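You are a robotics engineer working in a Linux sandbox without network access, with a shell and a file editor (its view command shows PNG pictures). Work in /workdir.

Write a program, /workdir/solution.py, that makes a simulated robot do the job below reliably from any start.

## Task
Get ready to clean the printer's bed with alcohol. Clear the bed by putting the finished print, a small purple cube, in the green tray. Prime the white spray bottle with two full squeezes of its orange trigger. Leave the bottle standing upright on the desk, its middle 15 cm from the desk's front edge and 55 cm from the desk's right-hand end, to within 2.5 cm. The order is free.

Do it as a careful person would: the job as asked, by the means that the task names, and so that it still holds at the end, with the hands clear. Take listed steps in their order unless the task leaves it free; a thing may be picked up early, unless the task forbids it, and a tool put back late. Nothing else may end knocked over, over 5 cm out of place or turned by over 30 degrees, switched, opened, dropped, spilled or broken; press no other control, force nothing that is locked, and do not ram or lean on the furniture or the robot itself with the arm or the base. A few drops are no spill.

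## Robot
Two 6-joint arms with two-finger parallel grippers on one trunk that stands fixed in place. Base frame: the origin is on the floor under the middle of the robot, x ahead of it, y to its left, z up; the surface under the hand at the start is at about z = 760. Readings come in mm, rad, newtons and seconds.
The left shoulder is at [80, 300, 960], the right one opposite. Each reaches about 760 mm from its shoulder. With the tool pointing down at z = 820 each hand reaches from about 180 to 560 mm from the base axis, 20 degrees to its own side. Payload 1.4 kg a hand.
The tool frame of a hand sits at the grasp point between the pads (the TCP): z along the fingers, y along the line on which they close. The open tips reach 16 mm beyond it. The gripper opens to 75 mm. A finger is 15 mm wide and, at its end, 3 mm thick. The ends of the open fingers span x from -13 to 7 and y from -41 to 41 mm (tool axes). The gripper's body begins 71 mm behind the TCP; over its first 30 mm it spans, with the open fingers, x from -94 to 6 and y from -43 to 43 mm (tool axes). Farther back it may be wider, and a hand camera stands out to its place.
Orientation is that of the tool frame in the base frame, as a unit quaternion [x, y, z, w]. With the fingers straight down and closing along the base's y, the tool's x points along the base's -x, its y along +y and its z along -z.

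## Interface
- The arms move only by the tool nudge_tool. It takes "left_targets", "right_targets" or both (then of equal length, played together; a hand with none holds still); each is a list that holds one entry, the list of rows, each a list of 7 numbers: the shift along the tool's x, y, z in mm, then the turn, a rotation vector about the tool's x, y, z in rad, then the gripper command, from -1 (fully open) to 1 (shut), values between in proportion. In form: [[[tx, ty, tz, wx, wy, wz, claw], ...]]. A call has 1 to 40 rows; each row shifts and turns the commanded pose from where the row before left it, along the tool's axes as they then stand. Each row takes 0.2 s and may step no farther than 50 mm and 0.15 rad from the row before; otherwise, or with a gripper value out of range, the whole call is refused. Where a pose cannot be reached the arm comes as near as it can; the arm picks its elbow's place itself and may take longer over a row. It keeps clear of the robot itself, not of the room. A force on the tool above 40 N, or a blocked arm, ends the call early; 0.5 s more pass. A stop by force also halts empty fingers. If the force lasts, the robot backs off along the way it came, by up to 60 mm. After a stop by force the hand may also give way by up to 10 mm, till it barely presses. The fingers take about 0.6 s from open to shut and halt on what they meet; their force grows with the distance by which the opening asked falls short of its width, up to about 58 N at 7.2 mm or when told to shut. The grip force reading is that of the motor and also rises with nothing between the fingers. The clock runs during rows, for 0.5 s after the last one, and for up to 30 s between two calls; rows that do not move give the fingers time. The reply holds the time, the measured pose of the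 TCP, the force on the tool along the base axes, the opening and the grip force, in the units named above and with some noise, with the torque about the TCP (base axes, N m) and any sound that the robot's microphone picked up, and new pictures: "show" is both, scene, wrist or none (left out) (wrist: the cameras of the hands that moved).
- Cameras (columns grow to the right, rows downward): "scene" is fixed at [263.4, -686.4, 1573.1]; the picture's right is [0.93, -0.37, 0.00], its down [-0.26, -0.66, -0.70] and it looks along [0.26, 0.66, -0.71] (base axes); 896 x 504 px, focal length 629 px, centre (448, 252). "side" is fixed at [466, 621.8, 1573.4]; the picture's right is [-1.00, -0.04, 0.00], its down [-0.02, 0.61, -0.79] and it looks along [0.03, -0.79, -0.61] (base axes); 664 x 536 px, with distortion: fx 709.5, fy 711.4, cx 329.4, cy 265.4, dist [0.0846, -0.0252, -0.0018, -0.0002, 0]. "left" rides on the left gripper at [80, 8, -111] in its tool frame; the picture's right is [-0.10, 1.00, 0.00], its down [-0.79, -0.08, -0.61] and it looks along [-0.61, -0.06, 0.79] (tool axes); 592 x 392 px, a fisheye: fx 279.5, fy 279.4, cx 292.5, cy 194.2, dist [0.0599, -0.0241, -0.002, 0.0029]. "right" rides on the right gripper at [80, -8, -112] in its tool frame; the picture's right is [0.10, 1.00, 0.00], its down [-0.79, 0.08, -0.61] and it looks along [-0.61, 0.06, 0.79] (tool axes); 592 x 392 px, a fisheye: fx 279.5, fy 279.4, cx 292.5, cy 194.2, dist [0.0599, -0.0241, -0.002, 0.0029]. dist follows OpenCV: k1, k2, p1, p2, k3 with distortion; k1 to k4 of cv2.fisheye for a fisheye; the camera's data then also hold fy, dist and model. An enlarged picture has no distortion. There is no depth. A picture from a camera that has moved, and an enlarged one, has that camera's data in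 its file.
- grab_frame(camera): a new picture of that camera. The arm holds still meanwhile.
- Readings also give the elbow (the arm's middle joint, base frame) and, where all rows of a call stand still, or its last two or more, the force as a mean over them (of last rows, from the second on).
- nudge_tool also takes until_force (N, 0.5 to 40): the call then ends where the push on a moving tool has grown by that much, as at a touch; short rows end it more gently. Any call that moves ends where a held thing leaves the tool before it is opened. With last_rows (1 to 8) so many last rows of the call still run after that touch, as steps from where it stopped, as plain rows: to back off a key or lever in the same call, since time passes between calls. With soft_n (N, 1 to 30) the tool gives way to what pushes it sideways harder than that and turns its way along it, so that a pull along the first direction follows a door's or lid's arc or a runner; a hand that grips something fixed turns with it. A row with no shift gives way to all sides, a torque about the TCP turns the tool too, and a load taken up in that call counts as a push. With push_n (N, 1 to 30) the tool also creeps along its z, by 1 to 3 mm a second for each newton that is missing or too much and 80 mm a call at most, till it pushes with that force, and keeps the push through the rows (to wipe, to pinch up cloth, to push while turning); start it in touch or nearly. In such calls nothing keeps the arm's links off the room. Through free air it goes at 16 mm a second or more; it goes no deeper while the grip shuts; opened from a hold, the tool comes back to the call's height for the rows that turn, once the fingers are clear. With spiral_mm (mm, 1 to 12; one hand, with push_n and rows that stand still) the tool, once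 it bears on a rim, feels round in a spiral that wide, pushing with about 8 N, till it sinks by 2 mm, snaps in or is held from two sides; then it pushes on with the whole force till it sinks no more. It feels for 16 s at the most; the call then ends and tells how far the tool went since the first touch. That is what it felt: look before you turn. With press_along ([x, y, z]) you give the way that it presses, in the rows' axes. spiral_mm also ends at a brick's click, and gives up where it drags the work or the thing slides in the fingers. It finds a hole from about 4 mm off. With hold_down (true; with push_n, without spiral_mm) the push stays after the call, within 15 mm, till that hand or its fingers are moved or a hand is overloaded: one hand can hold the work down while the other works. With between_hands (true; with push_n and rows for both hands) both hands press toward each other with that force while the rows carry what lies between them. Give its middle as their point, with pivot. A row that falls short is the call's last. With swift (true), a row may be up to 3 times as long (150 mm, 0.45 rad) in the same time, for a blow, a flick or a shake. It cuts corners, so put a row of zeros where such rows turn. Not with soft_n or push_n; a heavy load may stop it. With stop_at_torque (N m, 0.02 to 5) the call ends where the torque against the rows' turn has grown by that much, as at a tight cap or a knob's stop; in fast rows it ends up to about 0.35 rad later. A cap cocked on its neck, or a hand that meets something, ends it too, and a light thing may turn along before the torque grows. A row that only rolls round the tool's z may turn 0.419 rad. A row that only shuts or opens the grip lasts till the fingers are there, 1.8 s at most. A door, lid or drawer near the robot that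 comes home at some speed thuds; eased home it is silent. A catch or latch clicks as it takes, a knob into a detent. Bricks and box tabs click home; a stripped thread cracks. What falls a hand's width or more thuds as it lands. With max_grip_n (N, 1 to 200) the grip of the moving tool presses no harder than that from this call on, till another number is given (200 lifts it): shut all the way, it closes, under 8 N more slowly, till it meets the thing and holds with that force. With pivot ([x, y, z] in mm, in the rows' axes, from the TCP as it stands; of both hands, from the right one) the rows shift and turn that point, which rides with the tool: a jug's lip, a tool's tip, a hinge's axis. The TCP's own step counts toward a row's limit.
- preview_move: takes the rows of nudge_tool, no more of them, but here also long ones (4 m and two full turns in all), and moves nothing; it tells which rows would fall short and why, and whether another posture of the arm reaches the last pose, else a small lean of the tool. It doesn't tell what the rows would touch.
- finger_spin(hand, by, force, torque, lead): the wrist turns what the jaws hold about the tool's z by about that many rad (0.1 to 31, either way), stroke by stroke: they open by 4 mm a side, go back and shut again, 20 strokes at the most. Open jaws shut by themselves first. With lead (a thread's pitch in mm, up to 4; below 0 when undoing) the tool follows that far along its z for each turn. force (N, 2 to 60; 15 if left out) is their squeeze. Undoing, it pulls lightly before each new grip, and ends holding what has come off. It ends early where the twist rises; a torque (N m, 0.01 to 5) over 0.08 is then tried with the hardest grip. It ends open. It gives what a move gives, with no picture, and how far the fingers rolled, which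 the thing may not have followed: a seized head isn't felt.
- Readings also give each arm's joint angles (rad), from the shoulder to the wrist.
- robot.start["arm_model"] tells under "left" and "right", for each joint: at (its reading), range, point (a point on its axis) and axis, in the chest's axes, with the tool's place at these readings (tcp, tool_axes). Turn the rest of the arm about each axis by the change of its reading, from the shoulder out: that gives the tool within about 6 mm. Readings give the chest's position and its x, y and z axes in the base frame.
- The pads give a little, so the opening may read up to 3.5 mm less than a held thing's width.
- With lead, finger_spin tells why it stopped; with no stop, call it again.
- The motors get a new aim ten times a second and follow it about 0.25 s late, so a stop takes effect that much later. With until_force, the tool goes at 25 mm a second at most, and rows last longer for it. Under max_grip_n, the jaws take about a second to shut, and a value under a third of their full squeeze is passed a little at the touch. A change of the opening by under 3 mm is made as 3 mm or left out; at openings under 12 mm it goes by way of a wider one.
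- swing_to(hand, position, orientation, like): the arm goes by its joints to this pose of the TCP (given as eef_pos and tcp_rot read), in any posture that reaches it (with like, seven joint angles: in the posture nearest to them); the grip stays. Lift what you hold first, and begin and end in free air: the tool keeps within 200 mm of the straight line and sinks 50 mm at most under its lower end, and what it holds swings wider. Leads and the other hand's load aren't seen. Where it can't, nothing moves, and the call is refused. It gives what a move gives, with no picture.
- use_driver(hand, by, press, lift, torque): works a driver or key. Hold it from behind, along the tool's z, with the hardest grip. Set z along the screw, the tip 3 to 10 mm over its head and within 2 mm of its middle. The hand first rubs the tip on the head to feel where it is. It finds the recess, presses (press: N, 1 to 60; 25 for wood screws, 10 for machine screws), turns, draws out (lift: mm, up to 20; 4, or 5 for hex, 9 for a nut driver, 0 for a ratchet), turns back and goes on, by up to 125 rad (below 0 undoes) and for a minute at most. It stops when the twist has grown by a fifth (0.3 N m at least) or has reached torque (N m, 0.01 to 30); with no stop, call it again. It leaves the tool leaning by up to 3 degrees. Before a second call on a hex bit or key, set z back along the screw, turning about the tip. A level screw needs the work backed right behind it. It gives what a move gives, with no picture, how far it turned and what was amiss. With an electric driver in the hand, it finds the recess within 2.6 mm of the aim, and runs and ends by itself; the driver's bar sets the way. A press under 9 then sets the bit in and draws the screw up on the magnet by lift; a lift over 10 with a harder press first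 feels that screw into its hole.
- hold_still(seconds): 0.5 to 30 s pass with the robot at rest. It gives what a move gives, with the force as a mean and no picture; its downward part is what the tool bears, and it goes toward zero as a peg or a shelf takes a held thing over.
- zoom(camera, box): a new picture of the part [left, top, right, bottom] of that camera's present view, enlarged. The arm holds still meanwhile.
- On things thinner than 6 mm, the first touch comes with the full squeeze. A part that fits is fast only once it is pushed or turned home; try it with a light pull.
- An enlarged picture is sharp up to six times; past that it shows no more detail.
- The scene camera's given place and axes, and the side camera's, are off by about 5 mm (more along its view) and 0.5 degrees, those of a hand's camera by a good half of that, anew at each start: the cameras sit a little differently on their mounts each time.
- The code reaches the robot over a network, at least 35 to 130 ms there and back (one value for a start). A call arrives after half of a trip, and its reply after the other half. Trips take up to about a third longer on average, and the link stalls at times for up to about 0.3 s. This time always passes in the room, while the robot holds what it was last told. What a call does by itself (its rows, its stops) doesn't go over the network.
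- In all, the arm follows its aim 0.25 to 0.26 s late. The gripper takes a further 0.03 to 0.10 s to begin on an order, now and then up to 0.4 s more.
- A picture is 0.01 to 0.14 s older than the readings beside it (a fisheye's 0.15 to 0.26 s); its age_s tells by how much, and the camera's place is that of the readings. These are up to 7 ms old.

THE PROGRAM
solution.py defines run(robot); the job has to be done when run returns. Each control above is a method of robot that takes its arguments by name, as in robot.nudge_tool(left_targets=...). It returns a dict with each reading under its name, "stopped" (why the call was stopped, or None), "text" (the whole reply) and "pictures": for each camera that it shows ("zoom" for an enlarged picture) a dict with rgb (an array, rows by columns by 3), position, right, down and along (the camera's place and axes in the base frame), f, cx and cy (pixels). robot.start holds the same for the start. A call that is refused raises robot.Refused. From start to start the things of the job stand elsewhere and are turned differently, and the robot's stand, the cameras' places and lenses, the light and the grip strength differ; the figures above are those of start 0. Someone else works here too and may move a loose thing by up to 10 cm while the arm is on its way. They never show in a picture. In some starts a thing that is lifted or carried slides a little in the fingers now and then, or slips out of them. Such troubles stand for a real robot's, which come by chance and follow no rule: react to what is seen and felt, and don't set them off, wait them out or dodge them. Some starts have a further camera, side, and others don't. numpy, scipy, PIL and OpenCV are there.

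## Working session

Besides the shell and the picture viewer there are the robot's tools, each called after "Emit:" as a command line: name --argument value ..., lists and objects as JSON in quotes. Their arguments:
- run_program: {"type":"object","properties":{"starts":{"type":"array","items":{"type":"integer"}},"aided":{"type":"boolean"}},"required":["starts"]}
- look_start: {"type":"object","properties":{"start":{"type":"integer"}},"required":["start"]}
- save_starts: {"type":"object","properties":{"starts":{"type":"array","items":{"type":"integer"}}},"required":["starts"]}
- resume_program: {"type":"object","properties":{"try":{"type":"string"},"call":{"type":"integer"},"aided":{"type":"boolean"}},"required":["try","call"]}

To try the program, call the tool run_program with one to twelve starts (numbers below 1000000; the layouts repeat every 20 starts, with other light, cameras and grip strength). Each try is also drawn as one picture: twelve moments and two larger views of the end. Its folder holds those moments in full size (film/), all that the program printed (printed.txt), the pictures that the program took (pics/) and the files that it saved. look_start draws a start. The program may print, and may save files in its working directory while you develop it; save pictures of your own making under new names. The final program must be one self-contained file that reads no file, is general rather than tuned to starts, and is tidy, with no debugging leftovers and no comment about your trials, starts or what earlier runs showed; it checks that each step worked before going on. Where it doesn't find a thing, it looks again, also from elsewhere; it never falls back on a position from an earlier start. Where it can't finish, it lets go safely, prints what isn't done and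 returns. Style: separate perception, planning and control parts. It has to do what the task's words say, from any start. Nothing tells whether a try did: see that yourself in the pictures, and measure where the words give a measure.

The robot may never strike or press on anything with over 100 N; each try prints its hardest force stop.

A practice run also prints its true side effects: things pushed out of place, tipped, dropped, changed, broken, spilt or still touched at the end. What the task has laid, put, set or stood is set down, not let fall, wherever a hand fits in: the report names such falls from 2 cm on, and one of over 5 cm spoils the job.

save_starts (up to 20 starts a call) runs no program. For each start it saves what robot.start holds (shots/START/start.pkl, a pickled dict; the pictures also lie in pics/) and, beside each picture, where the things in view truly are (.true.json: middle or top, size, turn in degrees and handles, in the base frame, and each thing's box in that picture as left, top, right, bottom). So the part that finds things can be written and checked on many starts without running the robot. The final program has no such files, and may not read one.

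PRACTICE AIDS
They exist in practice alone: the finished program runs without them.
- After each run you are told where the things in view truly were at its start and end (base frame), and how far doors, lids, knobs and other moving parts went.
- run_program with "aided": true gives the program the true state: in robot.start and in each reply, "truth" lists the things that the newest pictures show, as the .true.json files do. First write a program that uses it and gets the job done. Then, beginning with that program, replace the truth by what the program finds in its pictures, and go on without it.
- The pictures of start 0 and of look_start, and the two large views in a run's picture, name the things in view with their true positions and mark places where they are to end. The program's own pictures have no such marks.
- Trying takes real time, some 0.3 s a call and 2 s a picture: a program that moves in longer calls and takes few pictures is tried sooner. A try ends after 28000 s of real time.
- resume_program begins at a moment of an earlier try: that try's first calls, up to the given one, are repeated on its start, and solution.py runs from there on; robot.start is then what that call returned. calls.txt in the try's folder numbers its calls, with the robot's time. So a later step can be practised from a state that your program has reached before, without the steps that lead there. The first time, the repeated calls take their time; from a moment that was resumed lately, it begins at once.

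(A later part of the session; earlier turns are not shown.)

```bash
cd /workdir && cat src/c_plan.py src/d_control.py
```

```text
# =============================================================================
# Planning: reach, clearance, paths, vantage points and grasps
# =============================================================================

def tool_pose(point, at, yaw, pitch):
    """The poses that put a point of the tool at a place, pointing along yaw and dipping by pitch."""
    angles = np.stack(np.broadcast_arrays(yaw, pitch - np.pi / 2), -1)
    axes = Rotation.from_euler("ZY", angles).as_matrix() * [-1, 1, -1]
    return Pose(at - axes @ point, axes)


def between(start, end, shares):
    swing = turn_vector(start.axes.T @ end.axes)
    shares = np.asarray(shares, float)[:, None]
    return Pose(start.place + shares * (end.place - start.place),
                start.axes @ Rotation.from_rotvec(shares * swing).as_matrix())


def distance(start, end):
    """How far apart two poses are: the shift, or the turn's sweep at the wrist if that is more."""
    return max(np.linalg.norm(end.place - start.place), 200 * np.linalg.norm(turn_vector(start.axes.T @ end.axes)))


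class Reach:
    """An arm's geometry, from the robot's own model of its joints."""

    def __init__(self, model, chest):
        self.base, shoulder, _, elbow, bend, swivel, roll = np.array(model["point"]) + chest
        tool = Pose(np.array(model["tcp"]) + chest, np.array(model["tool_axes"]).T)
        wrist = roll + tool.axes[:, 2] * ((swivel - roll) @ tool.axes[:, 2])
        self.wrist = tool.to_own(wrist)
        self.shoulder = np.array([np.linalg.norm((shoulder - self.base)[:2]), (shoulder - self.base)[2]])
        self.links = np.linalg.norm(np.diff([shoulder, elbow, bend, wrist], axis=0), axis=1)
        joints = [0, 1, 3, 4, 5, 6]
        self.limits = np.array(model["range"])[joints] + (self.angles(tool) - np.array(model["at"])[joints])[:, None]

    def _solve(self, pose):
        upper, fore, hand = self.links
        wrist = pose.to_world(self.wrist)[..., 0, :] - self.base
        out = unit(wrist * [1, 1, 0])
        side, along = np.cross(UP, out), pose.axes[..., 2]
        aslant = (along * side).sum(-1)
        pointing = unit(along - aslant[..., None] * side)
        span = wrist - hand * pointing - self.shoulder[0] * out - self.shoulder[1] * UP
        length = np.linalg.norm(span, axis=-1)

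        def dip(vector):
            return np.arctan2(-vector[..., 2], (vector * out).sum(-1))

        def corner(a, b, opposite):
            return np.arccos(np.clip((a ** 2 + b ** 2 - opposite ** 2) / (2 * a * b), -1, 1))

        shoulder, elbow = dip(span) - corner(upper, length, fore), np.pi - corner(upper, fore, length)
        hinge = (np.cross(side, pointing)[..., None] * pose.axes).sum(-2)
        angles = [np.arctan2(out[..., 1], out[..., 0]), shoulder, elbow, wrap(dip(pointing) - shoulder - elbow),
                  np.arcsin(aslant), np.arctan2(-hinge[..., 1], hinge[..., 0])]
        return np.stack(angles, -1), upper + fore - length

    def angles(self, pose):
        """The six joints' angles for these poses, counted from the arm's plane and the level."""
        return self._solve(pose)[0]

    def pose(self, angles):
        heading, dips = turn(angles[0] * UP), np.cumsum(angles[1:4])
        out, height = self.shoulder + [self.links @ np.cos(dips), -self.links @ np.sin(dips)]
        axes = heading @ turn([0, dips[-1] - np.pi / 2, 0]) * [-1, 1, -1] @ turn([-angles[4], 0, 0]) @ turn(angles[5] * UP)
        return Pose(self.base + heading @ [out, 0, height] - axes @ self.wrist, axes)

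    def margin(self, pose):
        """How far within reach the poses are, in mm; a joint's room counts by its sweep at the hand."""
        angles, spare = self._solve(pose)
        room = np.minimum(angles - self.limits[:, 0], self.limits[:, 1] - angles).min(-1)
        return np.minimum(spare, 150 * room)

    def bearing(self, point):
        return float(np.arctan2(*(point - self.base)[1::-1]))


def box_distance(points, low, high):
    beyond = np.maximum(np.array(low) - points, points - np.array(high))
    return np.linalg.norm(np.maximum(beyond, 0), axis=-1) + np.minimum(beyond.max(-1), 0)


@dataclass
class World:
    """What is known of the workplace so far."""
    desk: Thing | None = None
    bed: Thing | None = None
    tray: Thing | None = None
    tray_room: np.ndarray | None = None
    bottle: Thing | None = None
    cube: Thing | None = None

    @property
    def goal(self):
        return self.desk.to_world([GOAL_FROM_FRONT, GOAL_FROM_RIGHT, 0])

    def tray_distance(self, points):
        """Distance to the tray's walls and to what lies in it."""
        own = self.tray.to_own(points)
        outside = box_distance(own[..., :2], -TRAY_HALF, TRAY_HALF)
        walls = np.maximum(np.abs(outside + TRAY_WALL / 2) - TRAY_WALL / 2, own[..., 2] - TRAY_RIM)
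        room = np.maximum(outside, 0)
        if self.tray_room is not None:
            cells = np.rint(np.clip(own[..., :2], -TRAY_HALF, TRAY_HALF) + TRAY_HALF).astype(int)
            room = np.hypot(room, self.tray_room[cells[..., 0], cells[..., 1]])
        return np.minimum(walls, np.maximum(room, own[..., 2] - TRAY_PARTS_TOP))

    def distance(self, points):
        """Distance from points to the nearest known obstacle."""
        found = [points[..., 2] - DESK_Z]
        if self.desk:
            found = [box_distance(self.desk.to_own(points), (0, 0, -DESK_Z), (900, 1900, 0))]
        for thing, boxes in (self.bed, PRINTER_BOXES), (self.bottle, BOTTLE_BOXES):
            if thing:
                found += [box_distance(thing.to_own(points), *box) for box in boxes]
        if self.tray:
            found.append(self.tray_distance(points))
        return np.min(found, axis=0)

    def clearance(self, pose, opening, floor=None):
        """The hand's distance from all obstacles at these poses; its fingers may come down to a floor."""
        fingers, rest = hand_spheres(opening)
        fingers = np.vstack([fingers, [*CUBE_IN_TOOL, 0.7 * CUBE_SIZE]])
        middles = pose.to_world(fingers[:, :3])
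        if floor is not None:
            middles[..., 2] = np.maximum(middles[..., 2], floor + fingers[:, 3] + AMPLE_CLEARANCE)
        middles = np.concatenate([middles, pose.to_world(rest[:, :3])], -2)
        return (self.distance(middles) - np.r_[fingers[:, 3], rest[:, 3]]).min(-1)


PRINTER_BOXES = (((-122, -118, -55), (120, 118, 0)), ((-45, -150, -150), (300, 160, -35)), ((60, -260, 0), (300, 220, 500)),
                 ((0, -260, 170), (300, 220, 500)))
BOTTLE_BOXES = (((-45, -27, 0), (39, 27, 110)), ((-40, -17, 0), (59, 17, BOTTLE_HEIGHT)))
AMPLE_CLEARANCE, AMPLE_MARGIN = 18.0, 22.0
CUBE_IN_TOOL, CUBE_HOVER, RELEASE_OPENING = np.array([3.0, 0.0, 9.5]), 50.0, 32.0


def shortfall(values, ample):
    """A cost that is nil for ample values, one at half of that, and steep below."""
    return (2 * np.maximum(ample - values, 0) / ample) ** 3


def plan_path(world, arm, end):
    """Way points from the arm's pose to the end: straight, or by the best single detour."""
    start = arm.pose

    def cost(points):
        total = 0.0
        for a, b in zip([start] + points, points):
            poses = between(a, b, np.linspace(0, 1, 3 + int(distance(a, b) / 15)))
            risk = shortfall(world.clearance(poses, arm.opening), 35.0) + shortfall(arm.margin(poses), 10.0)
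            total += distance(a, b) * (1 + 5 * risk.mean())
        return total

    paths = [[end]]
    if cost([end]) > 1.05 * distance(start, end):
        stops = between(start, end, (0, 0.5, 1))
        paths += [[Pose(place + shift, axes), end] for place in stops.place for axes in stops.axes
                  for shift in grid((0, -70, -140), [0], (-60, 0, 60, 130))]
    return min(paths, key=cost)


def plan_vantage(world, arm, target, span, slope):
    """A pose whose camera sees the target beside the fingertips, from about that range and slope."""
    ranges, slopes, swerves = grid(span * np.array([0.8, 1, 1.25, 1.6]), np.arange(10, 80, 5) * DEG, (0, -0.3, 0.3)).T
    yaws = arm.reach.bearing(target) + swerves
    rays = np.c_[np.cos(slopes) * np.cos(yaws), np.cos(slopes) * np.sin(yaws), -np.sin(slopes)]
    poses = tool_pose(CAMERA_IN_TOOL, target - ranges[:, None] * rays, yaws, slopes + CAMERA_TILT - 17 * DEG)
    cost = (3 * np.abs(np.log(ranges / span)) + 3 * np.abs(slopes - slope) + 2 * np.abs(swerves)
            + shortfall(arm.margin(poses), AMPLE_MARGIN) + shortfall(world.clearance(poses, arm.opening), 60.0))
    return Pose(poses.place[cost.argmin()], poses.axes[cost.argmin()])


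class Grasp(NamedTuple):
    """A point of the tool, the point of a thing that it is to meet, and the tool's yaw and pitch."""
    in_tool: np.ndarray
    in_thing: np.ndarray
    yaw: float
    pitch: float

    def pose(self, thing):
        return tool_pose(self.in_tool, thing.to_world(self.in_thing), self.yaw, self.pitch)


def descent_cost(world, arm, poses, opening, floor):
    """The cost of coming straight down to these poses from above."""
    stages = [poses.moved(height * UP) for height in np.linspace(0, CUBE_HOVER, 4)]
    clearance = np.min([world.clearance(stage, opening, floor) for stage in stages], axis=0)
    margin = np.minimum(arm.margin(stages[0]), arm.margin(stages[-1]))
    return shortfall(clearance, AMPLE_CLEARANCE) + shortfall(margin, AMPLE_MARGIN)


def plan_cube_grasp(world, arm, cube):
    """A grasp across two faces of the cube, as steep as the reach allows."""
    middle = CUBE_SIZE / 2 * UP
    swerves, pitches = grid(np.arange(-60, 61, 4) * DEG, np.arange(10, 91, 2.5) * DEG).T
    yaws = arm.reach.bearing(cube.place) + swerves
    poses = tool_pose(CUBE_IN_TOOL, cube.to_world(middle), yaws, pitches)
    cost = (descent_cost(world, arm, poses, FULL_OPENING, cube.level) + 1.5 * np.abs(pitches - 60 * DEG)
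            + (wrap(yaws - cube.yaw, np.pi / 2) / (25 * DEG)) ** 2 + 0.3 * np.abs(swerves))
    if cost.min() > 12:
        raise Setback("no grasp reaches the cube")
    return Grasp(CUBE_IN_TOOL, middle, yaws[cost.argmin()], pitches[cost.argmin()])


def plan_cube_drop(world, arm, held):
    """Where and how to set the cube down on the tray's free floor, tilted as little as can be."""
    spots = grid(*(np.arange(22 - half, half - 21, 6) for half in TRAY_HALF), [TRAY_FLOOR + CUBE_SIZE / 2])
    room = world.tray_distance(world.tray.to_world(spots))
    spots, room = spots[room > 0.4 * room.max()], room[room > 0.4 * room.max()]
    best = (np.inf, None)
    for swerve, pitch in grid(np.arange(-45, 46, 15) * DEG, np.arange(40, 91, 7) * DEG):
        yaw = arm.reach.bearing(world.tray.place) + swerve
        poses = tool_pose(CUBE_IN_TOOL, world.tray.to_world(spots), yaw, pitch)
        cost = (descent_cost(world, arm, poses, RELEASE_OPENING, DESK_Z + TRAY_FLOOR) - room / 30
                + ((pitch - held.pitch) / (30 * DEG)) ** 2 + 0.3 * abs(swerve))
        if cost.min() < best[0]:
            best = (cost.min(), Grasp(CUBE_IN_TOOL, spots[cost.argmin()], yaw, pitch))
    return best[1]


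NECK_IN_TOOL, NECK_GRIP_Z = np.array([-17.0, 0.0, 2.0]), 169.0
BOTTLE_STAND_OFFS = (85.0, 45.0, 0.0)


def backed_off(pose, length):
    """The pose drawn back level, against the way that the fingers point."""
    return pose.moved(-length * unit(pose.axes[..., 2] * [1, 1, 0]))


def plan_neck_grasp(world, arm, offset, places):
    """A grasp from the side, closing along the nozzle and centred so far ahead of the bottle's axis,
    that serves with the bottle at each of these places."""
    point = np.array([offset, 0.0, NECK_GRIP_Z])
    sides, swerves, pitches = grid((-90 * DEG, 90 * DEG), np.arange(-12, 13, 4) * DEG, np.arange(0, 31, 2) * DEG).T
    yaws = world.bottle.yaw + sides + swerves
    cost = 2 * np.abs(pitches - 4 * DEG) + 4 * np.abs(swerves)
    for place in places:
        poses = tool_pose(NECK_IN_TOOL, replace(world.bottle, place=place).to_world(point), yaws, pitches)
        for stage in poses, backed_off(poses, BOTTLE_STAND_OFFS[1]):
            cost += shortfall(arm.margin(stage), 12.0)
            cost += shortfall(replace(world, bottle=None).clearance(stage, FULL_OPENING), AMPLE_CLEARANCE)
    if cost.min() > 20:
        raise Setback("no grasp reaches the bottle")
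    return Grasp(NECK_IN_TOOL, point, yaws[cost.argmin()], pitches[cost.argmin()])


def carry_height(world, end):
    """How high to lift the bottle on its way: just off the desk, or over the tray."""
    feet = np.linspace(world.bottle.place, end, 20) + 10 * UP
    over_tray = world.tray and replace(world, tray_room=None).tray_distance(feet).min() < 50
    return 20.0 + (TRAY_PARTS_TOP if over_tray else 0.0)


# =============================================================================
# Control: move one arm, work its gripper and look through its camera
# =============================================================================

# Friction lets each joint rest this far behind its command, whichever way it last turned.
JOINT_PLAY = np.array([2.5, 11.0, 7.0, 6.0, 4.0, 3.0]) / 1000


class Arm:
    """One arm, with its latest readings and the pose error that its pictures have shown.

    The joints are soft, so the command is kept as three parts: the angles wanted, the lead
    that takes up the joints' play, and the sag, which is whatever else the readings show.
    """

    def __init__(self, robot, side):
        self.robot, self.side = robot, side
        self.reach = Reach(robot.start["arm_model"][side], np.array(robot.start["chest position"]))
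        self.error, self.claw = PoseError(), -1.0
        self._note(robot.start, anew=True)

    def _note(self, reply, anew):
        turned = Rotation.from_quat(reply[f"{self.side}_tcp_rot"]).as_matrix()
        self.reading = Pose(np.array(reply[f"{self.side}_eef_pos"], float), turned)
        self.opening = reply[f"{self.side}_gripper_width"]
        if anew:
            self.command, self.lead = self.reach.angles(self.reading), np.zeros(6)

    def _play(self, rows, **options):
        """Run the rows; gives the last reply, which tells if they were stopped."""
        for first in range(0, len(rows), 40):
            batch = [[float(value) for value in row] for row in rows[first:first + 40]]
            reply = self.robot.nudge_tool(**{f"{self.side}_targets": [batch]}, **options)
            self._note(reply, anew=reply["stopped"])
            if reply["stopped"]:
                break
        return reply

    def _still(self, count):
        return [[0, 0, 0, 0, 0, 0, self.claw]] * count

    def _rows(self, poses, sag):
        """Rows through the poses, over which the allowance for sag changes to the one given."""
        angles, rows = self.reach.angles(self.reading), []
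        for pose, allowance in zip(poses, np.linspace(self.sag, sag, len(poses) + 1)[1:]):
            step = self.reach.angles(self.error.as_read(pose)) - angles
            step[(np.abs(step) < 0.002 + 0.15 * JOINT_PLAY) & (step * self.lead <= 0)] = 0
            angles, self.lead = angles + step, np.where(step == 0, self.lead, JOINT_PLAY * np.sign(step))
            before, self.command = self.reach.pose(self.command), angles + self.lead + allowance
            after = self.reach.pose(self.command)
            rows.append([*before.to_own(after.place), *turn_vector(before.axes.T @ after.axes), self.claw])
        return rows

    @property
    def pose(self):
        return self.error.true(self.reading)

    @property
    def sag(self):
        return self.command - self.lead - self.reach.angles(self.reading)

    def margin(self, poses):
        return self.reach.margin(self.error.as_read(poses))

    def move(self, *points, speed=120.0, sag=None):
        """Go through the poses in straight lines, at that speed in mm a second."""
        sag = self.sag if sag is None else sag
        poses = []
        for start, end in zip((self.pose,) + points, points):
            length = distance(start, end) + 500 * np.abs(sag - self.sag).max()
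            count = 2 + int(length / min(0.2 * speed, 20))
            poses += map(Pose, *between(start, end, np.arange(1, count + 1) / count))
        stopped = self._play(self._rows(poses, sag))["stopped"]
        if stopped:
            raise Setback(f"the {self.side} arm was {stopped}")

    def settle(self, pose, tolerance, speed=80.0, tries=4):
        """Go to the pose and take out what the soft joints leave over."""
        for _ in range(tries):
            if distance(self.pose, pose) < tolerance:
                break
            self.move(pose, speed=speed)

    def set_opening(self, opening, steps=1):
        claws = np.linspace(1 - 2 * self.opening / FULL_OPENING, 1 - 2 * opening / FULL_OPENING, steps + 1)[1:].clip(-1, 1)
        self.claw = claws[-1]
        return self._play([[0, 0, 0, 0, 0, 0, claw] for claw in claws] + self._still(1), max_grip_n=200)

    def grip(self, force):
        """Shut the fingers with that force."""
        self.claw = 1.0
        return self._play(self._still(3), max_grip_n=force)

    def look(self):
        reply = self._play(self._still(1), show="wrist")
        return View(reply["pictures"][self.side], self.reading, self.opening, self.error)

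    def zoom(self, view, points):
        """An enlarged picture of the part of the last view that holds these points."""
        pixels = view.project(points)
        box = np.clip([pixels.min(0) - 12, pixels.max(0) + 12], 0, view.size).astype(int)
        reply = self.robot.zoom(camera=self.side, box=box.ravel().tolist())
        return View(reply["pictures"]["zoom"], self.reading, self.opening, view.error)
```

```bash
cd /workdir && cat src/e_job.py wrap.py dev.py show.py t14.py
```

```text
# =============================================================================
# The job
# =============================================================================

CUBE_LEVELS = (BED_Z, DESK_Z + 2)
ATTEMPTS = 6


class Job:
    def __init__(self, robot):
        self.robot, self.world = robot, World()
        self.left, self.right = Arm(robot, "left"), Arm(robot, "right")
        self.fixed_cameras = [name for name in ("scene", "side") if name in robot.start["pictures"]]
        self.squeezes = 0

    # ---- getting about and looking ----

    def travel(self, arm, pose, speed=120.0):
        arm.move(*plan_path(self.world, arm, pose), speed=speed)

    def see(self, arm, finder):
        """Look through the hand's camera; a find also tells how the hand truly lies."""
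        view = arm.look()
        thing = finder(view)
        if thing:
            arm.error = view.error
        return thing

    def fixed_views(self):
        for name in self.fixed_cameras:
            yield View(self.robot.grab_frame(camera=name)["pictures"][name])

    def search(self, arm, finder, name):
        """Find a thing roughly: from here, from the fixed cameras, then from all over the desk."""
        def views():
            yield arm.look()
            yield from self.fixed_views()
            side = np.sign(arm.reach.base[1])
            for x, y in (560, 150), (680, 50), (450, 100), (600, 350), (450, 300):
                self.travel(arm, plan_vantage(self.world, arm, np.array([x, side * y, DESK_Z + 60]), 450, 45 * DEG))
                yield arm.look()

        for view in views():
            thing = finder(view)
            if thing:
                return thing
        raise Setback(f"the {name} was not found")

    def rest_pose(self, arm):
        """High over the desk's front edge: the right hand sees the corner, the tray and the goal."""
        if arm is self.left:
            return tool_pose(np.zeros(3), np.array([330.0, 270.0, 1060.0]), 0.0, 50 * DEG)
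        corner = self.world.desk.place if self.world.desk else np.array([330.0, -510.0, DESK_Z])
        return tool_pose(CAMERA_IN_TOOL, corner + [-30, 280, 340], 0.0, 88 * DEG)

    def raise_hands(self):
        for arm in self.left, self.right:
            arm.move(arm.pose.moved(100 * UP), self.rest_pose(arm))

    def overview(self, bottle=False):
        """Measure the desk's corner and the tray, and the bottle if asked, in one picture."""
        arm = self.right
        self.travel(arm, self.rest_pose(arm))
        view = arm.look()
        found = {"tray": find_tray(view), "bottle": find_bottle(view) if bottle else None, "desk": find_desk(view)}
        found = {name: thing for name, thing in found.items() if thing}
        found = dict(zip(found, fit(view, list(found.values()), 12.0)))
        if found["desk"].match < 0.5:
            raise Setback("the desk's corner was not found")
        arm.error = view.error
        self.world = replace(self.world, **found)
        return view, found

    def close_in(self, arm, thing, grasp, stages, finder):
        """Step toward a grasp, with a new look at each stage. Gives the thing as last seen."""
        for index, stage in enumerate(stages):
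            for _ in range(4):
                arm.settle(stage(grasp.pose(thing)), 2.5)
                seen = self.see(arm, lambda view: track(view, thing, 6.0, finder))
                if not seen or np.linalg.norm(seen.place - thing.place) > 20:
                    arm.move(stages[0](grasp.pose(thing)), speed=80.0)
                    raise Setback("a thing is no longer where it was")
                thing = seen
                if distance(arm.pose, stage(grasp.pose(thing))) < (4.0 if index == len(stages) - 1 else 6.0):
                    break
        return thing

    # ---- the cube ----

    def inspect_tray(self):
        arm = self.right
        tray = self.world.tray or self.search(arm, find_tray, "tray")
        self.travel(arm, plan_vantage(self.world, arm, tray.place, 400, 65 * DEG))
        view = arm.look()
        tray = find_tray(view)
        if not tray:
            self.world.tray = None
            raise Setback("the tray is no longer where it was")
        view = arm.zoom(view, tray.to_world(TRAY.parts[0].corners))
        self.world.tray = tray = track(view, tray, 6.0, find_tray) or tray
        self.world.tray_room = map_tray(view, tray)
        arm.error = view.error

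    def inspect_cube(self, rough):
        arm = self.right
        self.travel(arm, plan_vantage(self.world, arm, rough.place, 260, 35 * DEG))
        view = arm.look()
        cube = find_cube(view, CUBE_LEVELS)
        if not cube:
            raise Setback("the cube is no longer where it was")
        if cube.level == BED_Z:
            cube, self.world.bed = fit(view, [cube, find_bed(view, cube)], 12.0)
        arm.error = view.error
        return cube

    def pick_cube(self, cube):
        arm = self.right
        grasp = plan_cube_grasp(self.world, arm, cube)
        stages = [lambda pose, height=height: pose.moved(height * UP) for height in (CUBE_HOVER, 25.0, 0.0)]
        self.travel(arm, stages[0](grasp.pose(cube)))
        cube = self.close_in(arm, cube, grasp, stages, lambda view: find_cube(view, [cube.level]))
        arm.grip(25)
        arm.move(stages[0](arm.pose), speed=80.0)
        if not 14 < arm.opening < 30:
            raise Setback("the cube was missed")
        return grasp

    def put_cube(self, held):
        arm = self.right
        drop = plan_cube_drop(self.world, arm, held)
        for _ in range(4):
            tray = self.world.tray
            self.travel(arm, drop.pose(tray).moved(CUBE_HOVER * UP), speed=120.0)
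            self.world.tray = self.see(arm, lambda view: track(view, tray, 20.0, find_tray)) or tray
            if distance(drop.pose(tray), drop.pose(self.world.tray)) < 20:
                break
            drop = plan_cube_drop(self.world, arm, held)
        arm.settle(drop.pose(self.world.tray).moved(CUBE_HOVER * UP), 3.0)
        arm.settle(drop.pose(self.world.tray).moved(12 * UP), 3.0)
        arm.move(drop.pose(self.world.tray), speed=30.0)
        arm.set_opening(RELEASE_OPENING)
        arm.move(arm.pose.moved(CUBE_HOVER * UP), speed=80.0)

    def clear_bed(self):
        arm = self.right
        arm.set_opening(FULL_OPENING)
        rough = self.search(arm, lambda view: find_cube(view, CUBE_LEVELS), "cube")
        if self.world.tray_room is None:
            self.inspect_tray()
        self.put_cube(self.pick_cube(self.inspect_cube(rough)))

    # ---- the bottle ----

    def reach_neck(self, offset, opening, places=()):
        """Bring the left hand's open fingers round the bottle's neck."""
        arm = self.left
        rough = self.world.bottle or self.search(arm, find_bottle, "bottle")
        self.world.bottle = rough
        arm.set_opening(opening)
        self.travel(arm, plan_vantage(self.world, arm, rough.place + 130 * UP, 330, 25 * DEG))
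        self.world.bottle = bottle = self.see(arm, find_bottle)
        if not bottle:
            raise Setback("the bottle is no longer where it was")
        grasp = plan_neck_grasp(self.world, arm, offset, [bottle.place, *places])
        backs = [back for back in BOTTLE_STAND_OFFS if back <= BOTTLE_STAND_OFFS[1] or arm.margin(backed_off(grasp.pose(bottle), back)) > 5]
        stages = [lambda pose, back=back: backed_off(pose, back) for back in backs]
        self.travel(arm, stages[0](grasp.pose(bottle)))
        self.world.bottle = self.close_in(arm, bottle, grasp, stages, find_bottle)

    def leave_neck(self):
        arm = self.left
        arm.move(backed_off(arm.pose, BOTTLE_STAND_OFFS[1] + 10), speed=60.0)
        self.travel(arm, self.rest_pose(arm))

    def carry_bottle(self, shift=None):
        arm = self.left
        self.reach_neck(0.0, 48.0, [self.world.goal])
        bottle = self.world.bottle
        if shift is None:
            shift = self.world.goal - bottle.to_world(BOTTLE_MIDDLE)
        shift = shift * [1, 1, 0]
        arm.grip(40)
        start, unloaded, lift = arm.pose, arm.sag, carry_height(self.world, bottle.place + shift) * UP
        arm.settle(start.moved(lift), 4.0, speed=50.0, tries=8)
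        arm.settle(start.moved(lift + shift), 3.0, speed=70.0)
        arm.move(start.moved(shift), speed=30.0)
        arm.move(start.moved(shift), speed=50.0, sag=unloaded)
        arm.set_opening(48.0, steps=3)
        self.world.bottle = replace(bottle, place=bottle.place + shift)
        self.see(arm, find_bottle)
        self.leave_neck()

    def prime_bottle(self):
        arm = self.left
        self.reach_neck((TRIGGER_FRONT - COLLAR_RADIUS) / 2, FULL_OPENING)
        for _ in range(SQUEEZES):
            arm.set_opening(63.0)
            arm.grip(200)
            arm.look()
            arm.set_opening(63.0, steps=4)
            arm.set_opening(FULL_OPENING)
            arm.look()
        self.leave_neck()

    def attempt(self, step):
        for _ in range(ATTEMPTS):
            try:
                return step()
            except Setback as setback:
                print(setback)


def run(robot):
    job = Job(robot)
    job.raise_hands()
    job.attempt(job.overview)
    job.attempt(job.overview)
    for view in job.fixed_views():
        job.world.bottle = job.world.bottle or find_bottle(view)
    job.attempt(job.clear_bed)
    job.overview(True)
    job.attempt(job.carry_bottle)
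    job.overview(True)
    job.attempt(job.prime_bottle)
    job.overview(True)

# ---------------- DEV WRAPPER ----------------
import pickle, traceback, functools, time as _time
_run = run
_LOG = open('dbg.txt', 'w', buffering=1); _K = {}; _REC = []; _N = [0]
def _p(*a): print(*a, file=_LOG)
def _r(v, n=0): return '(' + ' '.join('%.*f' % (n, x) for x in np.ravel(v)) + ')'
def _truth(r):
    for t in r.get('truth') or []:
        n = t['name']
        if n == 'test cube':
            if any(u['name'] == n and u['centre'][2] > 850 for u in r['truth']) and t['centre'][2] < 850 or t['centre'][1] > 300: continue
            if t['centre'][2] < 850:
                if 'tray' not in _K: continue
                o = (np.array(t['centre']) - _K['tray']['centre']) @ turn(_K['tray']['yaw'] * DEG * UP)
                if min(np.hypot(o[0] + 32.3, o[1] + 3.9), np.hypot(o[0] + 67.7, o[1] - 3)) < 6: continue
            n = 'cube'
        n = {'finished parts tray': 'tray', 'alcohol spray': 'bottle', 'oak desk': 'desk', 'alcohol spray trigger': 'trig'}.get(n, n)
        if n in ('cube', 'tray', 'bottle') and n in _K and (np.abs(np.array(_K[n]['centre']) - t['centre']).max() > 0.5 or t['tilt'] != _K[n]['tilt']): _p('      T', n, t['centre'], t['yaw'], 'tilt', t['tilt'])
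        if n == 'trig' and n in _K and t['now'] != _K[n]['now']: _p('      T trig', t['now'])
        _K[n] = t
def _tt(what):
    t = _K.get(what if what != 'bed' else 'desk')
    if not t: return None
    c = np.array(t['centre']); a = t['yaw'] * DEG
    return {'cube': (c - [0, 0, 10], a), 'tray': (c - [0, 0, 15], a), 'desk': (c + [-416, -905, 380.], 0), 'bed': (c + [-35, -594, 528.], 0),
            'bottle': (c + [9.5 * np.cos(a), 9.5 * np.sin(a), -112], a - np.pi)}[what]
def _ts(t):
    if t is None: return 'None'
    what = {id(CUBE): 'cube', id(TRAY): 'tray', id(DESK): 'desk', id(BED): 'bed'}.get(id(t.shape), 'bottle'); T = _tt(what)
    s = f'{what}{_r(t.place)} y{t.yaw / DEG:.0f} m{t.match:.2f}'
    return s + (f' err{_r(t.place - T[0])} y{wrap(t.yaw - T[1], {"cube": np.pi / 2, "tray": np.pi}.get(what, 2 * np.pi)) / DEG:.0f}' if T else '')
class _Rob:
    def __init__(s, robot): s._r = robot; s.start = robot.start; s.Refused = robot.Refused; _truth(robot.start)
    def __getattr__(s, name):
        def call(**k):
            r = getattr(s._r, name)(**k); _N[0] += 1
            if name == 'nudge_tool':
                h = 'left' if 'left_targets' in k else 'right'; rows = np.array(k[h + '_targets'][0]); R = Rotation.from_quat(r[h + '_tcp_rot']).as_matrix()
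                opt = {a: b for a, b in k.items() if 'targets' not in a and a != 'press_along'}
                if not k.get('show') or r['stopped']: _p(f"  {_N[0]} {r['t']} {h[0]} n{len(rows)} d{_r(R @ rows[:, :3].sum(0))} -> {_r(r[h + '_eef_pos'], 1)} y{np.degrees(np.arctan2(R[0, 1] * -1, R[1, 1])):.0f} p{np.degrees(np.arcsin(-R[2, 2])):.0f} F{_r(r[h + '_wrist_force'])} w{r[h + '_gripper_width']} g{r[h + '_gripper_force']}", opt or '', r['stopped'] or '', *[l for l in r['text'].split('\n') if 'sound' in l or 'short' in l or 'heard' in l])
            _truth(r); _REC.append({**r, 'call': _N[0], 'name': name, 'known': dict(_K)})
            return r
        return call
def _spy(name, fmt):
    f = globals()[name]
    def g(*a, **k):
        t0 = _time.process_time(); r = f(*a, **k); _p('   ', f'[{_N[0]}]', name, fmt(a, r), '%.1fs' % (_time.process_time() - t0)); return r
    globals()[name] = g
_es = lambda v: f'E{_r(v.error.twist / DEG, 1)}{v.error.shift[2]:.0f}'
for _n in 'find_cube', 'find_tray', 'find_bottle', 'track', 'find_desk', 'find_bed': _spy(_n, lambda a, r: _ts(r) + ' ' + _es(a[0]))
for _n in 'plan_cube_grasp', 'plan_cube_drop', 'plan_neck_grasp': _spy(_n, lambda a, r: f'{_r(r.in_thing)} y{wrap(r.yaw) / DEG:.0f} p{r.pitch / DEG:.0f}')
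_spy('plan_path', lambda a, r: ' '.join(_r(p.place) for p in r) + ' c%.0f m%.0f' % (min(a[0].clearance(between(x, y, np.linspace(0, 1, 20)), a[1].opening).min() for x, y in zip([a[1].pose] + r, r)), min(a[1].margin(between(x, y, np.linspace(0, 1, 20))).min() for x, y in zip([a[1].pose] + r, r))))
_fit = fit
def fit(view, things, reach):
    r = _fit(view, things, reach)
    if len(things) > 1:
        _p('   ', f'[{_N[0]}] fit', ' | '.join(map(_ts, r)), _es(view))
        d = [t for t in r if t.shape is DESK]; b = [t for t in r if t.shape is BOTTLE]
        if d and b: _p('      GOAL miss seen', _r(d[0].to_own(b[0].to_world(BOTTLE_MIDDLE))[:2] - [150, 550], 1), 'true', _r((_tt('bottle')[0] + 4.5 * turn(_tt('bottle')[1] * UP)[:, 0] - _tt('desk')[0])[:2] - [150, 550], 1) if 'bottle' in _K else '')
    return r
for _n, _f in list(vars(Job).items()):
    if callable(_f) and _n not in ('__init__', 'travel', 'see', 'fixed_views', 'rest_pose', 'attempt'):
        def _w(f=_f, n=_n):
            def g(*a, **k):
                if not n.startswith('_'): _p('==', n)
                try: return f(*a, **k)
                except Setback as e: _p('!! SETBACK', n, e); raise
            return g
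        setattr(Job, _n, _w())
_move = Arm.move; _JL = []
def _mv(s, *pts, **k):
    l0 = s.lead.copy(); _move(s, *pts, **k); _p('        miss', _r(s.pose.place - pts[-1].place, 1), 'sag', _r(1000 * s.sag))
    _JL.append((s.side, l0, s.lead.copy(), s.sag, s.reach.angles(s.reading), s.reach.angles(s.error.as_read(pts[-1])), s.claw))
Arm.move = _mv
def run(robot):
    try: _run(_Rob(robot))
    except Exception: _p(traceback.format_exc()); raise
    finally:
        for r in _REC:
            for p in (r.get('pictures') or {}).values(): p['rgb'] = cv2.imencode('.png', p['rgb'])[1]
        pickle.dump(_JL, open('jl.pkl', 'wb')); pickle.dump(_REC, open('rec.pkl', 'wb'))
import glob,pickle,sys,types
def build(parts='ab'):
    return ''.join(open(f).read() for f in sorted(glob.glob('/workdir/src/*.py')) if f.split('/')[-1][0] in parts)
open('/workdir/built.py','w').write(build('abcde'))
from built import *
def load(n,run='005'):
    D={}; last=None
    for r in pickle.load(open(f'/workdir/runs/{run}_start{n}/log.pkl','rb')):
        if 'left_eef_pos' in r: last=r
        if 'tag' in r: D[r['tag']]={**last,**r}
    return D
def hview(D,tag):
    r=D[tag]; b=D[tag.replace('_z','')]; h=list(b['pictures'])[0]
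    return View(list(r['pictures'].values())[0],(np.array(b[h+'_eef_pos']),Rotation.from_quat(b[h+'_tcp_rot']).as_matrix()),b[h+'_gripper_width'])
def tthing(k,what):
    if what=='cube': t=k['test cube']; return Thing(CUBE,np.array(t['centre'])-[0,0,10],t['yaw']*DEG,t['centre'][2]-10)
    if what=='tray': t=k['finished parts tray']; return Thing(TRAY,np.array(t['centre'])-[0,0,15],t['yaw']*DEG)
    if what=='desk': t=k['oak desk']; return Thing(DESK,np.array(t['centre'])+[-416,-905,380.],0)
    if what=='bed': t=k['oak desk']; return Thing(BED,np.array(t['centre'])+[-35,-594,528.],0,908.)
    if what=='bottle':
        t=k['alcohol spray']; a=t['yaw']*DEG; return Thing(BOTTLE,np.r_[t['centre'][0]+9.5*np.cos(a),t['centre'][1]+9.5*np.sin(a),760.],a-np.pi)
def draw(v,things,k=1,flip=True):
    im=cv2.resize(v.rgb[...,::-1].astype(np.uint8),None,fx=k,fy=k,interpolation=cv2.INTER_CUBIC)
    for t in things:
        if t is None: continue
        p=visible_outline(v,t)[0]
        for u in v.project(t.to_world(p)): cv2.circle(im,tuple(np.rint((u+.5)*k-.5).astype(int)),1,(255,255,0),-1)
    return im[::-1,::-1].copy() if flip and v.tool is not None else im
def es(v): return 'E[%.1f %.1f %.1f|%.0f]'%(*(v.error.twist/DEG),v.error.shift[2])
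def ts(t,T):
    if t is None: return 'None'
    per={id(CUBE):np.pi/2,id(TRAY):np.pi}.get(id(T.shape),2*np.pi); d=t.place-T.place
    return f'({d[0]:.0f},{d[1]:.0f},{d[2]:.0f} y{wrap(t.yaw-T.yaw,per)/DEG:.0f} m{t.match:.2f})'
def tile(ims,nx,h):
    ims=[cv2.resize(i,(int(i.shape[1]*h/i.shape[0]),h),interpolation=cv2.INTER_AREA) for i in ims]
    rows=[np.hstack(ims[i:i+nx]) for i in range(0,len(ims),nx)]; W=max(r.shape[1] for r in rows)
    return np.vstack([np.pad(r,((0,0),(0,W-r.shape[1]),(0,0))) for r in rows])
def rec(run):
    R={r['call']:r for r in pickle.load(open(glob.glob(f'/workdir/runs/{run}*/rec.pkl')[0],'rb'))}
    return R
def rview(R,n,error=None):
    r=R[n]; name,p=list(r['pictures'].items())[0]; p=dict(p,rgb=cv2.imdecode(p['rgb'],1))
    if name in('scene','side'): return View(p)
    if name=='zoom': r=R[n-1]; name=list(r['pictures'])[0]
    return View(p,Pose(np.array(r[name+'_eef_pos']),Rotation.from_quat(r[name+'_tcp_rot']).as_matrix()),r[name+'_gripper_width'],error)
import sys,glob,re
s=open(glob.glob(f'/workdir/runs/{sys.argv[1]}*/dbg.txt')[0]).read()
s=re.sub(r'\n +miss',' miss',s); s=re.sub(r" \d+\.\ds\n","\n",s); s=re.sub(r'\n +T ',' T ',s); s=re.sub(r'\.0\b','',s); s=re.sub(r' +',' ',s).replace("{'max_grip_n': ","{G").replace(', ',' ')
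if len(sys.argv)>2:
    s=s[s.index(sys.argv[2]):]
if len(sys.argv)>3 and sys.argv[3] in s[1:]: s=s[:s.index(sys.argv[3],1)]
print(s)
from dev import *
R=rec('011'); ims=[]
for n,b,e in ((80,Thing(CUBE,np.array([751,-202,908.]),24*DEG,908.),(1.8,3,-3,-7)),(82,Thing(CUBE,np.array([751,-202,908.]),24*DEG,908.),(1.8,3,-3,-7)),
  (174,Thing(BOTTLE,np.array([548,216,760.]),263*DEG),(3.8,2.6,-.3,-22)),(176,Thing(BOTTLE,np.array([548,216,760.]),263*DEG),(3.8,2.6,-.3,-22))):
    v=rview(R,n,PoseError(np.array(e[:3])*DEG,e[3]*UP)); ims.append(draw(v,[b],3)[200:1000,450:1350])
cv2.imwrite('pics/a.png',tile(ims,2,600))
```

```bash
cd /workdir && python show.py 011 "== carry_bottle" "== prime" | cut -c1-200 | head -90
```

```text
== carry_bottle
== reach_neck
 140 203.1 l n2 d(0 0 0) -> (327.3 270.4 1059.5) y-0 p50 F(-1 -0 0) w47.9 g0 {G200} 
 [140] plan_path (419 239 1006) c128 m90
 141 205.1 l n7 d(90 -42 -59) -> (414.6 237 996.9) y-10 p48 F(-2 1 -1) w47.9 g0 miss (-4.1 -1.5 -9.1) sag (7 -3 -15 -15 -3 3)
 [142] find_bottle bottle(580 210 760) y271 m0.80 err(10 -5 0) y1 E(2.3 3.4 0.3)-10
 [142] plan_neck_grasp (0 0 169) y1 p4
 [142] plan_path (492 209 912) c48 m14
 143 209.9 l n10 d(99 -22 -29) -> (492.1 209.2 928.2) y-0 p-0 F(-4 1 5) w47.9 g0.1 miss (-0.2 0 6.4) sag (4 8 -20 -0 5 2)
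== close_in
 144 210.8 l n2 d(-1 0 -9) -> (493.3 208.8 921.3) y0 p0 F(-2 2 2) w47.9 g0.1 miss (1 -0.4 -0.5) sag (5 -3 -17 13 3 2)
 [145] find_bottle bottle(563 209 760) y269 m0.80 err(-7 -7 0) y-1 E(4.3 2.9 -0.1)-21
 [145] track bottle(563 209 760) y269 m0.80 err(-7 -7 0) y-1 E(4.3 2.9 -0.1)-21
 146 214.3 l n3 d(-22 -0 17) -> (474.1 210.1 935.2) y1 p1 F(3 0 -7) w47.9 g0.1 miss (-0.5 2.6 2.1) sag (-4 17 -19 -9 11 0)
 147 215.3 l n2 d(-0 -2 -9) -> (472.9 207.4 930.7) y1 p1 F(-1 1 1) w47.9 g0.1 miss (-1.7 -0.1 -2.4) sag (-0 12 -23 -3 6 0)
 148 216.3 l n2 d(6 -0 13) -> (476.4 206.4 933.1) y1 p1 F(2 -2 -6) w47.9 g0.1 miss (1.8 -1.1 0) sag (-1 13 -14 -17 11 2)
 [149] track bottle(564 211 760) y269 m0.87 err(-6 -5 0) y-1 E(4.5 2.7 -0.1)-23
 150 218.6 l n4 d(39 4 -8) -> (516.8 208.8 934.5) y1 p1 F(-3 1 2) w47.9 g0.1 miss (0.5 -1.1 -0.7) sag (3 3 -13 -0 5 -0)
 [151] track bottle(564 211 760) y269 m0.83 err(-6 -4 -0) y-1 E(4.2 2.8 -0.1)-21
 152 220.9 l n4 d(44 3 -2) -> (558 211.4 931.2) y1 p1 F(-7 1 4) w47.9 g0 T bottle [571 206 873] 89 tilt 0 miss (-2.6 0.4 -2.3) sag (4 0 -25 15 4 -3)
 153 221.9 l n2 d(2 -0 1) -> (561 211.5 930.4) y1 p2 F(-5 0 2) w47.9 g0 T bottle [572 206 873] 88 tilt 1 miss (0.4 0.5 -3.1) sag (3 -5 -23 15 4 -3)
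 154 222.9 l n2 d(1 -0 15) -> (561.3 211.5 930.9) y1 p2 F(-1 0 -4) w47.9 g0 T bottle [571 206 873] 88 tilt 1 miss (0.7 0.5 -2.6) sag (3 -4 -17 -11 2 -1)
 155 223.9 l n2 d(-4 1 1) -> (560.4 211.5 931.8) y1 p2 F(3 0 -3) w47.9 g0.1 miss (-0.2 0.5 -1.7) sag (3 -2 -15 -27 4 -2)
 [156] find_bottle bottle(566 213 760) y88 m0.65 err(-5 -3 -1) y-179 E(0.8 1.5 -0.6)-23
 [156] track bottle(566 211 760) y270 m0.65 err(-5 -4 -1) y3 E(3.9 1.5 -0.2)-23
 157 227.4 l n2 d(6 -1 6) -> (561.4 212 932.7) y1 p3 F(-1 -0 -4) w47.9 g0.1 T bottle [572 207 873] 86 tilt 1 miss (-1.8 0.6 -2.6) sag (2 -7 -26 -12 6 -3)
 158 228.4 l n2 d(2 2 3) -> (562.7 212.6 935) y1 p3 F(-0 -1 -6) w47.9 g0.1 T bottle [573 207 873] 85 tilt 2 miss (-0.5 1.2 -0.3) sag (2 -2 -27 -22 6 -1)
 [159] find_bottle bottle(568 212 760) y267 m0.66 err(-6 -4 -1) y2 E(3.6 1.5 0.5)-22
 [159] track bottle(568 212 760) y267 m0.65 err(-6 -4 -1) y2 E(3.6 1.5 0)-22
 160 232.5 l n3 d(0 0 0) -> (563.5 213 935.9) y1 p3 F(1 -1 -0) w32.6 g36.7 {G40} T bottle [573 206 873] 85 tilt 2
 161 233.9 l n4 d(2 -0 20) -> (559.8 214 937.6) y1 p6 F(1 -1 -3) w32.6 g36.2 T bottle [566 208 874] 85 tilt 5 miss (-3.7 1 -18.3) sag (2 -18 -28 -63 3 -0)
 162 235.6 l n3 d(5 -1 21) -> (558.8 214.8 935.3) y1 p7 F(0 -0 -1) w32.6 g36 stopped in row 3 (left hand): the arm was blocked; the commanded pose is now the measured one T bottle [565 209 874] 85 til
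!! SETBACK carry_bottle the left arm was stopped in row 3 (left hand): the arm was blocked; the commanded pose is now the measured one
== carry_bottle
== reach_neck
 163 237 l n2 d(0 0 0) -> (558.8 215.3 935.1) y2 p7 F(0 -0 -0) w47.6 g0.1 {G200} 
 [163] plan_path (489 215 913) (406 240 1006) c-30 m77
 164 240.8 l n13 d(-121 40 145) -> (404.5 240.4 1030.4) y-10 p43 F(1 -0 -3) w47.6 g0 T bottle [554 212 872] 85 tilt 0 miss (-1.7 0.1 2.1) sag (-1 15 -11 7 -1 2)
 [165] find_bottle bottle(567 220 760) y265 m0.84 err(12 -2 -0) y0 E(2.2 1.7 -0.1)-16
 [165] plan_neck_grasp (0 0 169) y-5 p4
 [165] plan_path (479 227 912) c48 m23
 166 245.4 l n9 d(113 -11 -76) -> (480.4 228 924.8) y-5 p3 F(1 -0 4) w47.6 g0.1 miss (1.6 0.8 -3.2) sag (-4 9 -4 -2 -1 3)
== close_in
 167 246.4 l n2 d(-1 -1 12) -> (478.2 225.6 928) y-5 p2 F(4 -0 -3) w47.6 g0 miss (-0.6 -1.6 0) sag (2 9 -6 1 -7 -2)
 [168] find_bottle bottle(549 215 760) y264 m0.79 err(-6 -6 0) y-1 E(3.7 2.8 -0.3)-22
 [168] track bottle(549 215 760) y264 m0.79 err(-6 -6 0) y-1 E(3.7 2.8 -0.3)-22
 169 249.9 l n3 d(-18 -3 6) -> (461.9 224.4 932.1) y-5 p1 F(2 1 -2) w47.6 g0.1 miss (1.2 1.3 -2.2) sag (-4 -6 -4 13 -1 1)
 170 250.9 l n2 d(-2 -1 -1) -> (460.5 221.6 935.8) y-5 p1 F(3 1 -4) w47.6 g0 miss (-0.2 -1.5 1.5) sag (1 -3 -4 14 -4 -5)
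 [171] track bottle(548 215 760) y264 m0.84 err(-7 -6 0) y-1 E(3.9 2.6 -0.3)-23
 172 253.2 l n4 d(43 -2 -4) -> (502.1 219.5 938.1) y-5 p1 F(-4 -1 2) w47.6 g0.1 miss (1.9 -0.2 2.9) sag (-2 2 3 7 1 -2)
 173 254.2 l n2 d(-5 -0 -5) -> (499.5 219.5 933.4) y-5 p1 F(0 1 3) w47.6 g0.1 miss (-0.7 -0.2 -1.8) sag (0 2 2 2 -4 -0)
 [174] track bottle(548 216 760) y263 m0.82 err(-7 -6 -0) y-2 E(3.8 2.6 -0.3)-22
 175 256.5 l n4 d(49 -3 3) -> (543.7 216.1 935.5) y-5 p1 F(-6 1 3) w47.6 g0 T bottle [557 212 873] 84 tilt 2 miss (-1.1 -0.1 1.6) sag (1 14 -1 -11 -3 2)
 [176] find_bottle None E(3.8 2.6 -0.3)-22
 [176] track bottle(548 219 760) y265 m0.51 err(-10 -3 -1) y1 E(4.4 4.1 -0.4)-20
 177 259.8 l n2 d(-2 3 -6) -> (543.2 218 929.6) y-5 p-0 F(-1 -1 2) w47.6 g0.1 T bottle [553 213 872] 82 tilt 0 miss (-1.3 -1.2 -2.4) sag (3 12 -5 -11 -2 -2)
 178 260.8 l n2 d(5 0 6) -> (544.1 218.8 930.3) y-5 p-0 F(-4 -0 1) w47.6 g0.1 T bottle [554 213 872] 82 tilt 0 miss (-0.4 -0.4 -1.7) sag (5 8 -7 -3 -5 -0)
 [179] find_bottle bottle(548 219 760) y82 m0.68 err(-7 -3 0) y180 E(0.3 2.2 -0.6)-22
 [179] track bottle(547 218 760) y264 m0.68 err(-8 -4 0) y2 E(3 1.6 -0.3)-21
 180 264.2 l n2 d(1 1 11) -> (544.6 219.8 929.5) y-5 p3 F(-2 -1 -4) w47.6 g0.1 miss (0.4 1.2 -3.8) sag (2 1 -4 -9 0 0)
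 181 265.2 l n2 d(1 -3 8) -> (544.5 219.6 932.6) y-5 p3 F(-1 0 -4) w47.6 g0.1 T bottle [554 214 873] 80 tilt 1 miss (0.3 1 -0.7) sag (0 4 -4 -24 -0 0)
 [182] find_bottle bottle(551 218 760) y265 m0.62 err(-5 -6 -1) y5 E(3.3 1.3 -0.5)-23
 [182] track bottle(551 218 760) y265 m0.61 err(-5 -6 -1) y5 E(3.3 1.3 -0.3)-23
 183 268.6 l n2 d(3 -2 -0) -> (546.5 218.8 934.2) y-4 p2 F(-2 0 -3) w47.6 g0.1 T bottle [556 214 873] 79 tilt 1 miss (-1.3 0.8 -1.3) sag (-0 4 -10 -19 -3 0)
 [184] find_bottle bottle(552 218 760) y83 m0.60 err(-6 -5 -1) y-176 E(0.6 2.3 -0.6)-23
 [184] track bottle(552 217 760) y263 m0.62 err(-6 -6 -1) y4 E(3.1 1.6 -0.2)-23
 185 272.8 l n3 d(0 0 0) -> (547.4 219.1 934.7) y-4 p2 F(-0 0 1) w32.6 g37.1 {G40} T bottle [556 213 873] 79 tilt 2
 186 274.2 l n4 d(1 -0 20) -> (543.3 219 936.8) y-4 p5 F(-0 1 -7) w32.6 g36.3 T bottle [549 214 873] 79 tilt 4 miss (-4.1 -0.1 -17.9) sag (2 -16 -15 -44 -6 3)
 187 275.9 l n3 d(6 3 21) -> (541.8 221.7 934.6) y-4 p6 F(-0 0 -0) w32.6 g37.1 stopped in row 3 (left hand): the arm was blocked; the commanded pose is now the measured one T bottle [547 215 874] 79 t
!! SETBACK carry_bottle the left arm was stopped in row 3 (left hand): the arm was blocked; the commanded pose is now the measured one
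== carry_bottle
== reach_neck
 188 277.1 l n2 d(0 0 0) -> (541.8 222 934.7) y-4 p6 F(1 0 -0) w48.6 g0.1 {G200} T bottle [547 214 874] 79 tilt 6
 [188] plan_path (472 222 912) (390 244 1006) c-29 m69
 189 281 l n13 d(-123 28 146) -> (387 244.1 1029.9) y-9 p43 F(1 -1 -4) w48.6 g0 T bottle [536 218 872] 79 tilt 0 miss (-2.9 -0.2 1.3) sag (2 20 -19 15 -2 1)
 [190] find_bottle bottle(549 225 760) y260 m0.84 err(12 -2 -0) y1 E(2.1 2 -0.2)-16
 [190] plan_neck_grasp (0 0 169) y-10 p4
 [190] plan_path (462 240 912) c48 m15
 191 285.6 l n9 d(115 -7 -75) -> (465.8 241.8 923.6) y-9 p2 F(0 -1 4) w48.6 g0 miss (3.4 2.3 -4.1) sag (-7 -3 -8 21 3 -2)
== close_in
 192 286.6 l n2 d(-4 -4 10) -> (463.1 238 925.8) y-9 p2 F(2 0 -3) w48.6 g0 miss (0.7 -1.5 -1.9) sag (0 -13 -4 24 -4 -4)
 193 287.6 l n2 d(-1 2 2) -> (462.6 239 930.1) y-10 p2 F(2 -1 -3) w48.6 g0 miss (0.2 -0.5 2.4) sag (-1 6 -1 -1 1 0)
 [194] find_bottle bottle(531 224 760) y259 m0.76 err(-6 -4 0) y-0 E(2.9 2.5 -0.2)-22
 [194] track bottle(531 224 760) y259 m0.76 err(-6 -4 0) y-0 E(2.9 2.5 -0.2)-22
 195 291.1 l n3 d(-18 -1 6) -> (446.1 239.6 934.5) y-9 p1 F(2 1 -1) w48.6 g0 miss (1.6 1.1 0.6) sag (-7 4 5 -3 8 -4)
 [196] track bottle(532 222 760) y258 m0.78 err(-6 -6 0) y-1 E(2.9 2.4 -0)-23
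 197 293.4 l n4 d(41 -11 -6) -> (483.1 228.5 935.1) y-9 p1 F(-2 2 0) w48.6 g0.1 miss (-1.1 -1.2 -0.3) sag (2 1 0 8 -5 -5)
 [198] track bottle(531 222 760) y258 m0.81 err(-7 -6 -0) y-1 E(3.2 2.5 -0.1)-21
 199 295.7 l n4 d(45 -5 -2) -> (526.8 224.6 931.5) y-10 p1 F(-4 0 2) w48.6 g0 T bottle [538 218 873] 78 tilt 1 miss (-1.1 2.3 -1.7) sag (-9 3 -3 2 12 -4)
 200 296.6 l n2 d(1 -3 1) -> (527.8 222.8 929.4) y-9 p2 F(-2 1 5) w48.6 g0.1 T bottle [537 219 872] 77 tilt 0 miss (-0.1 0.5 -3.8) sag (-10 -2 -2 -4 10 -2)
```

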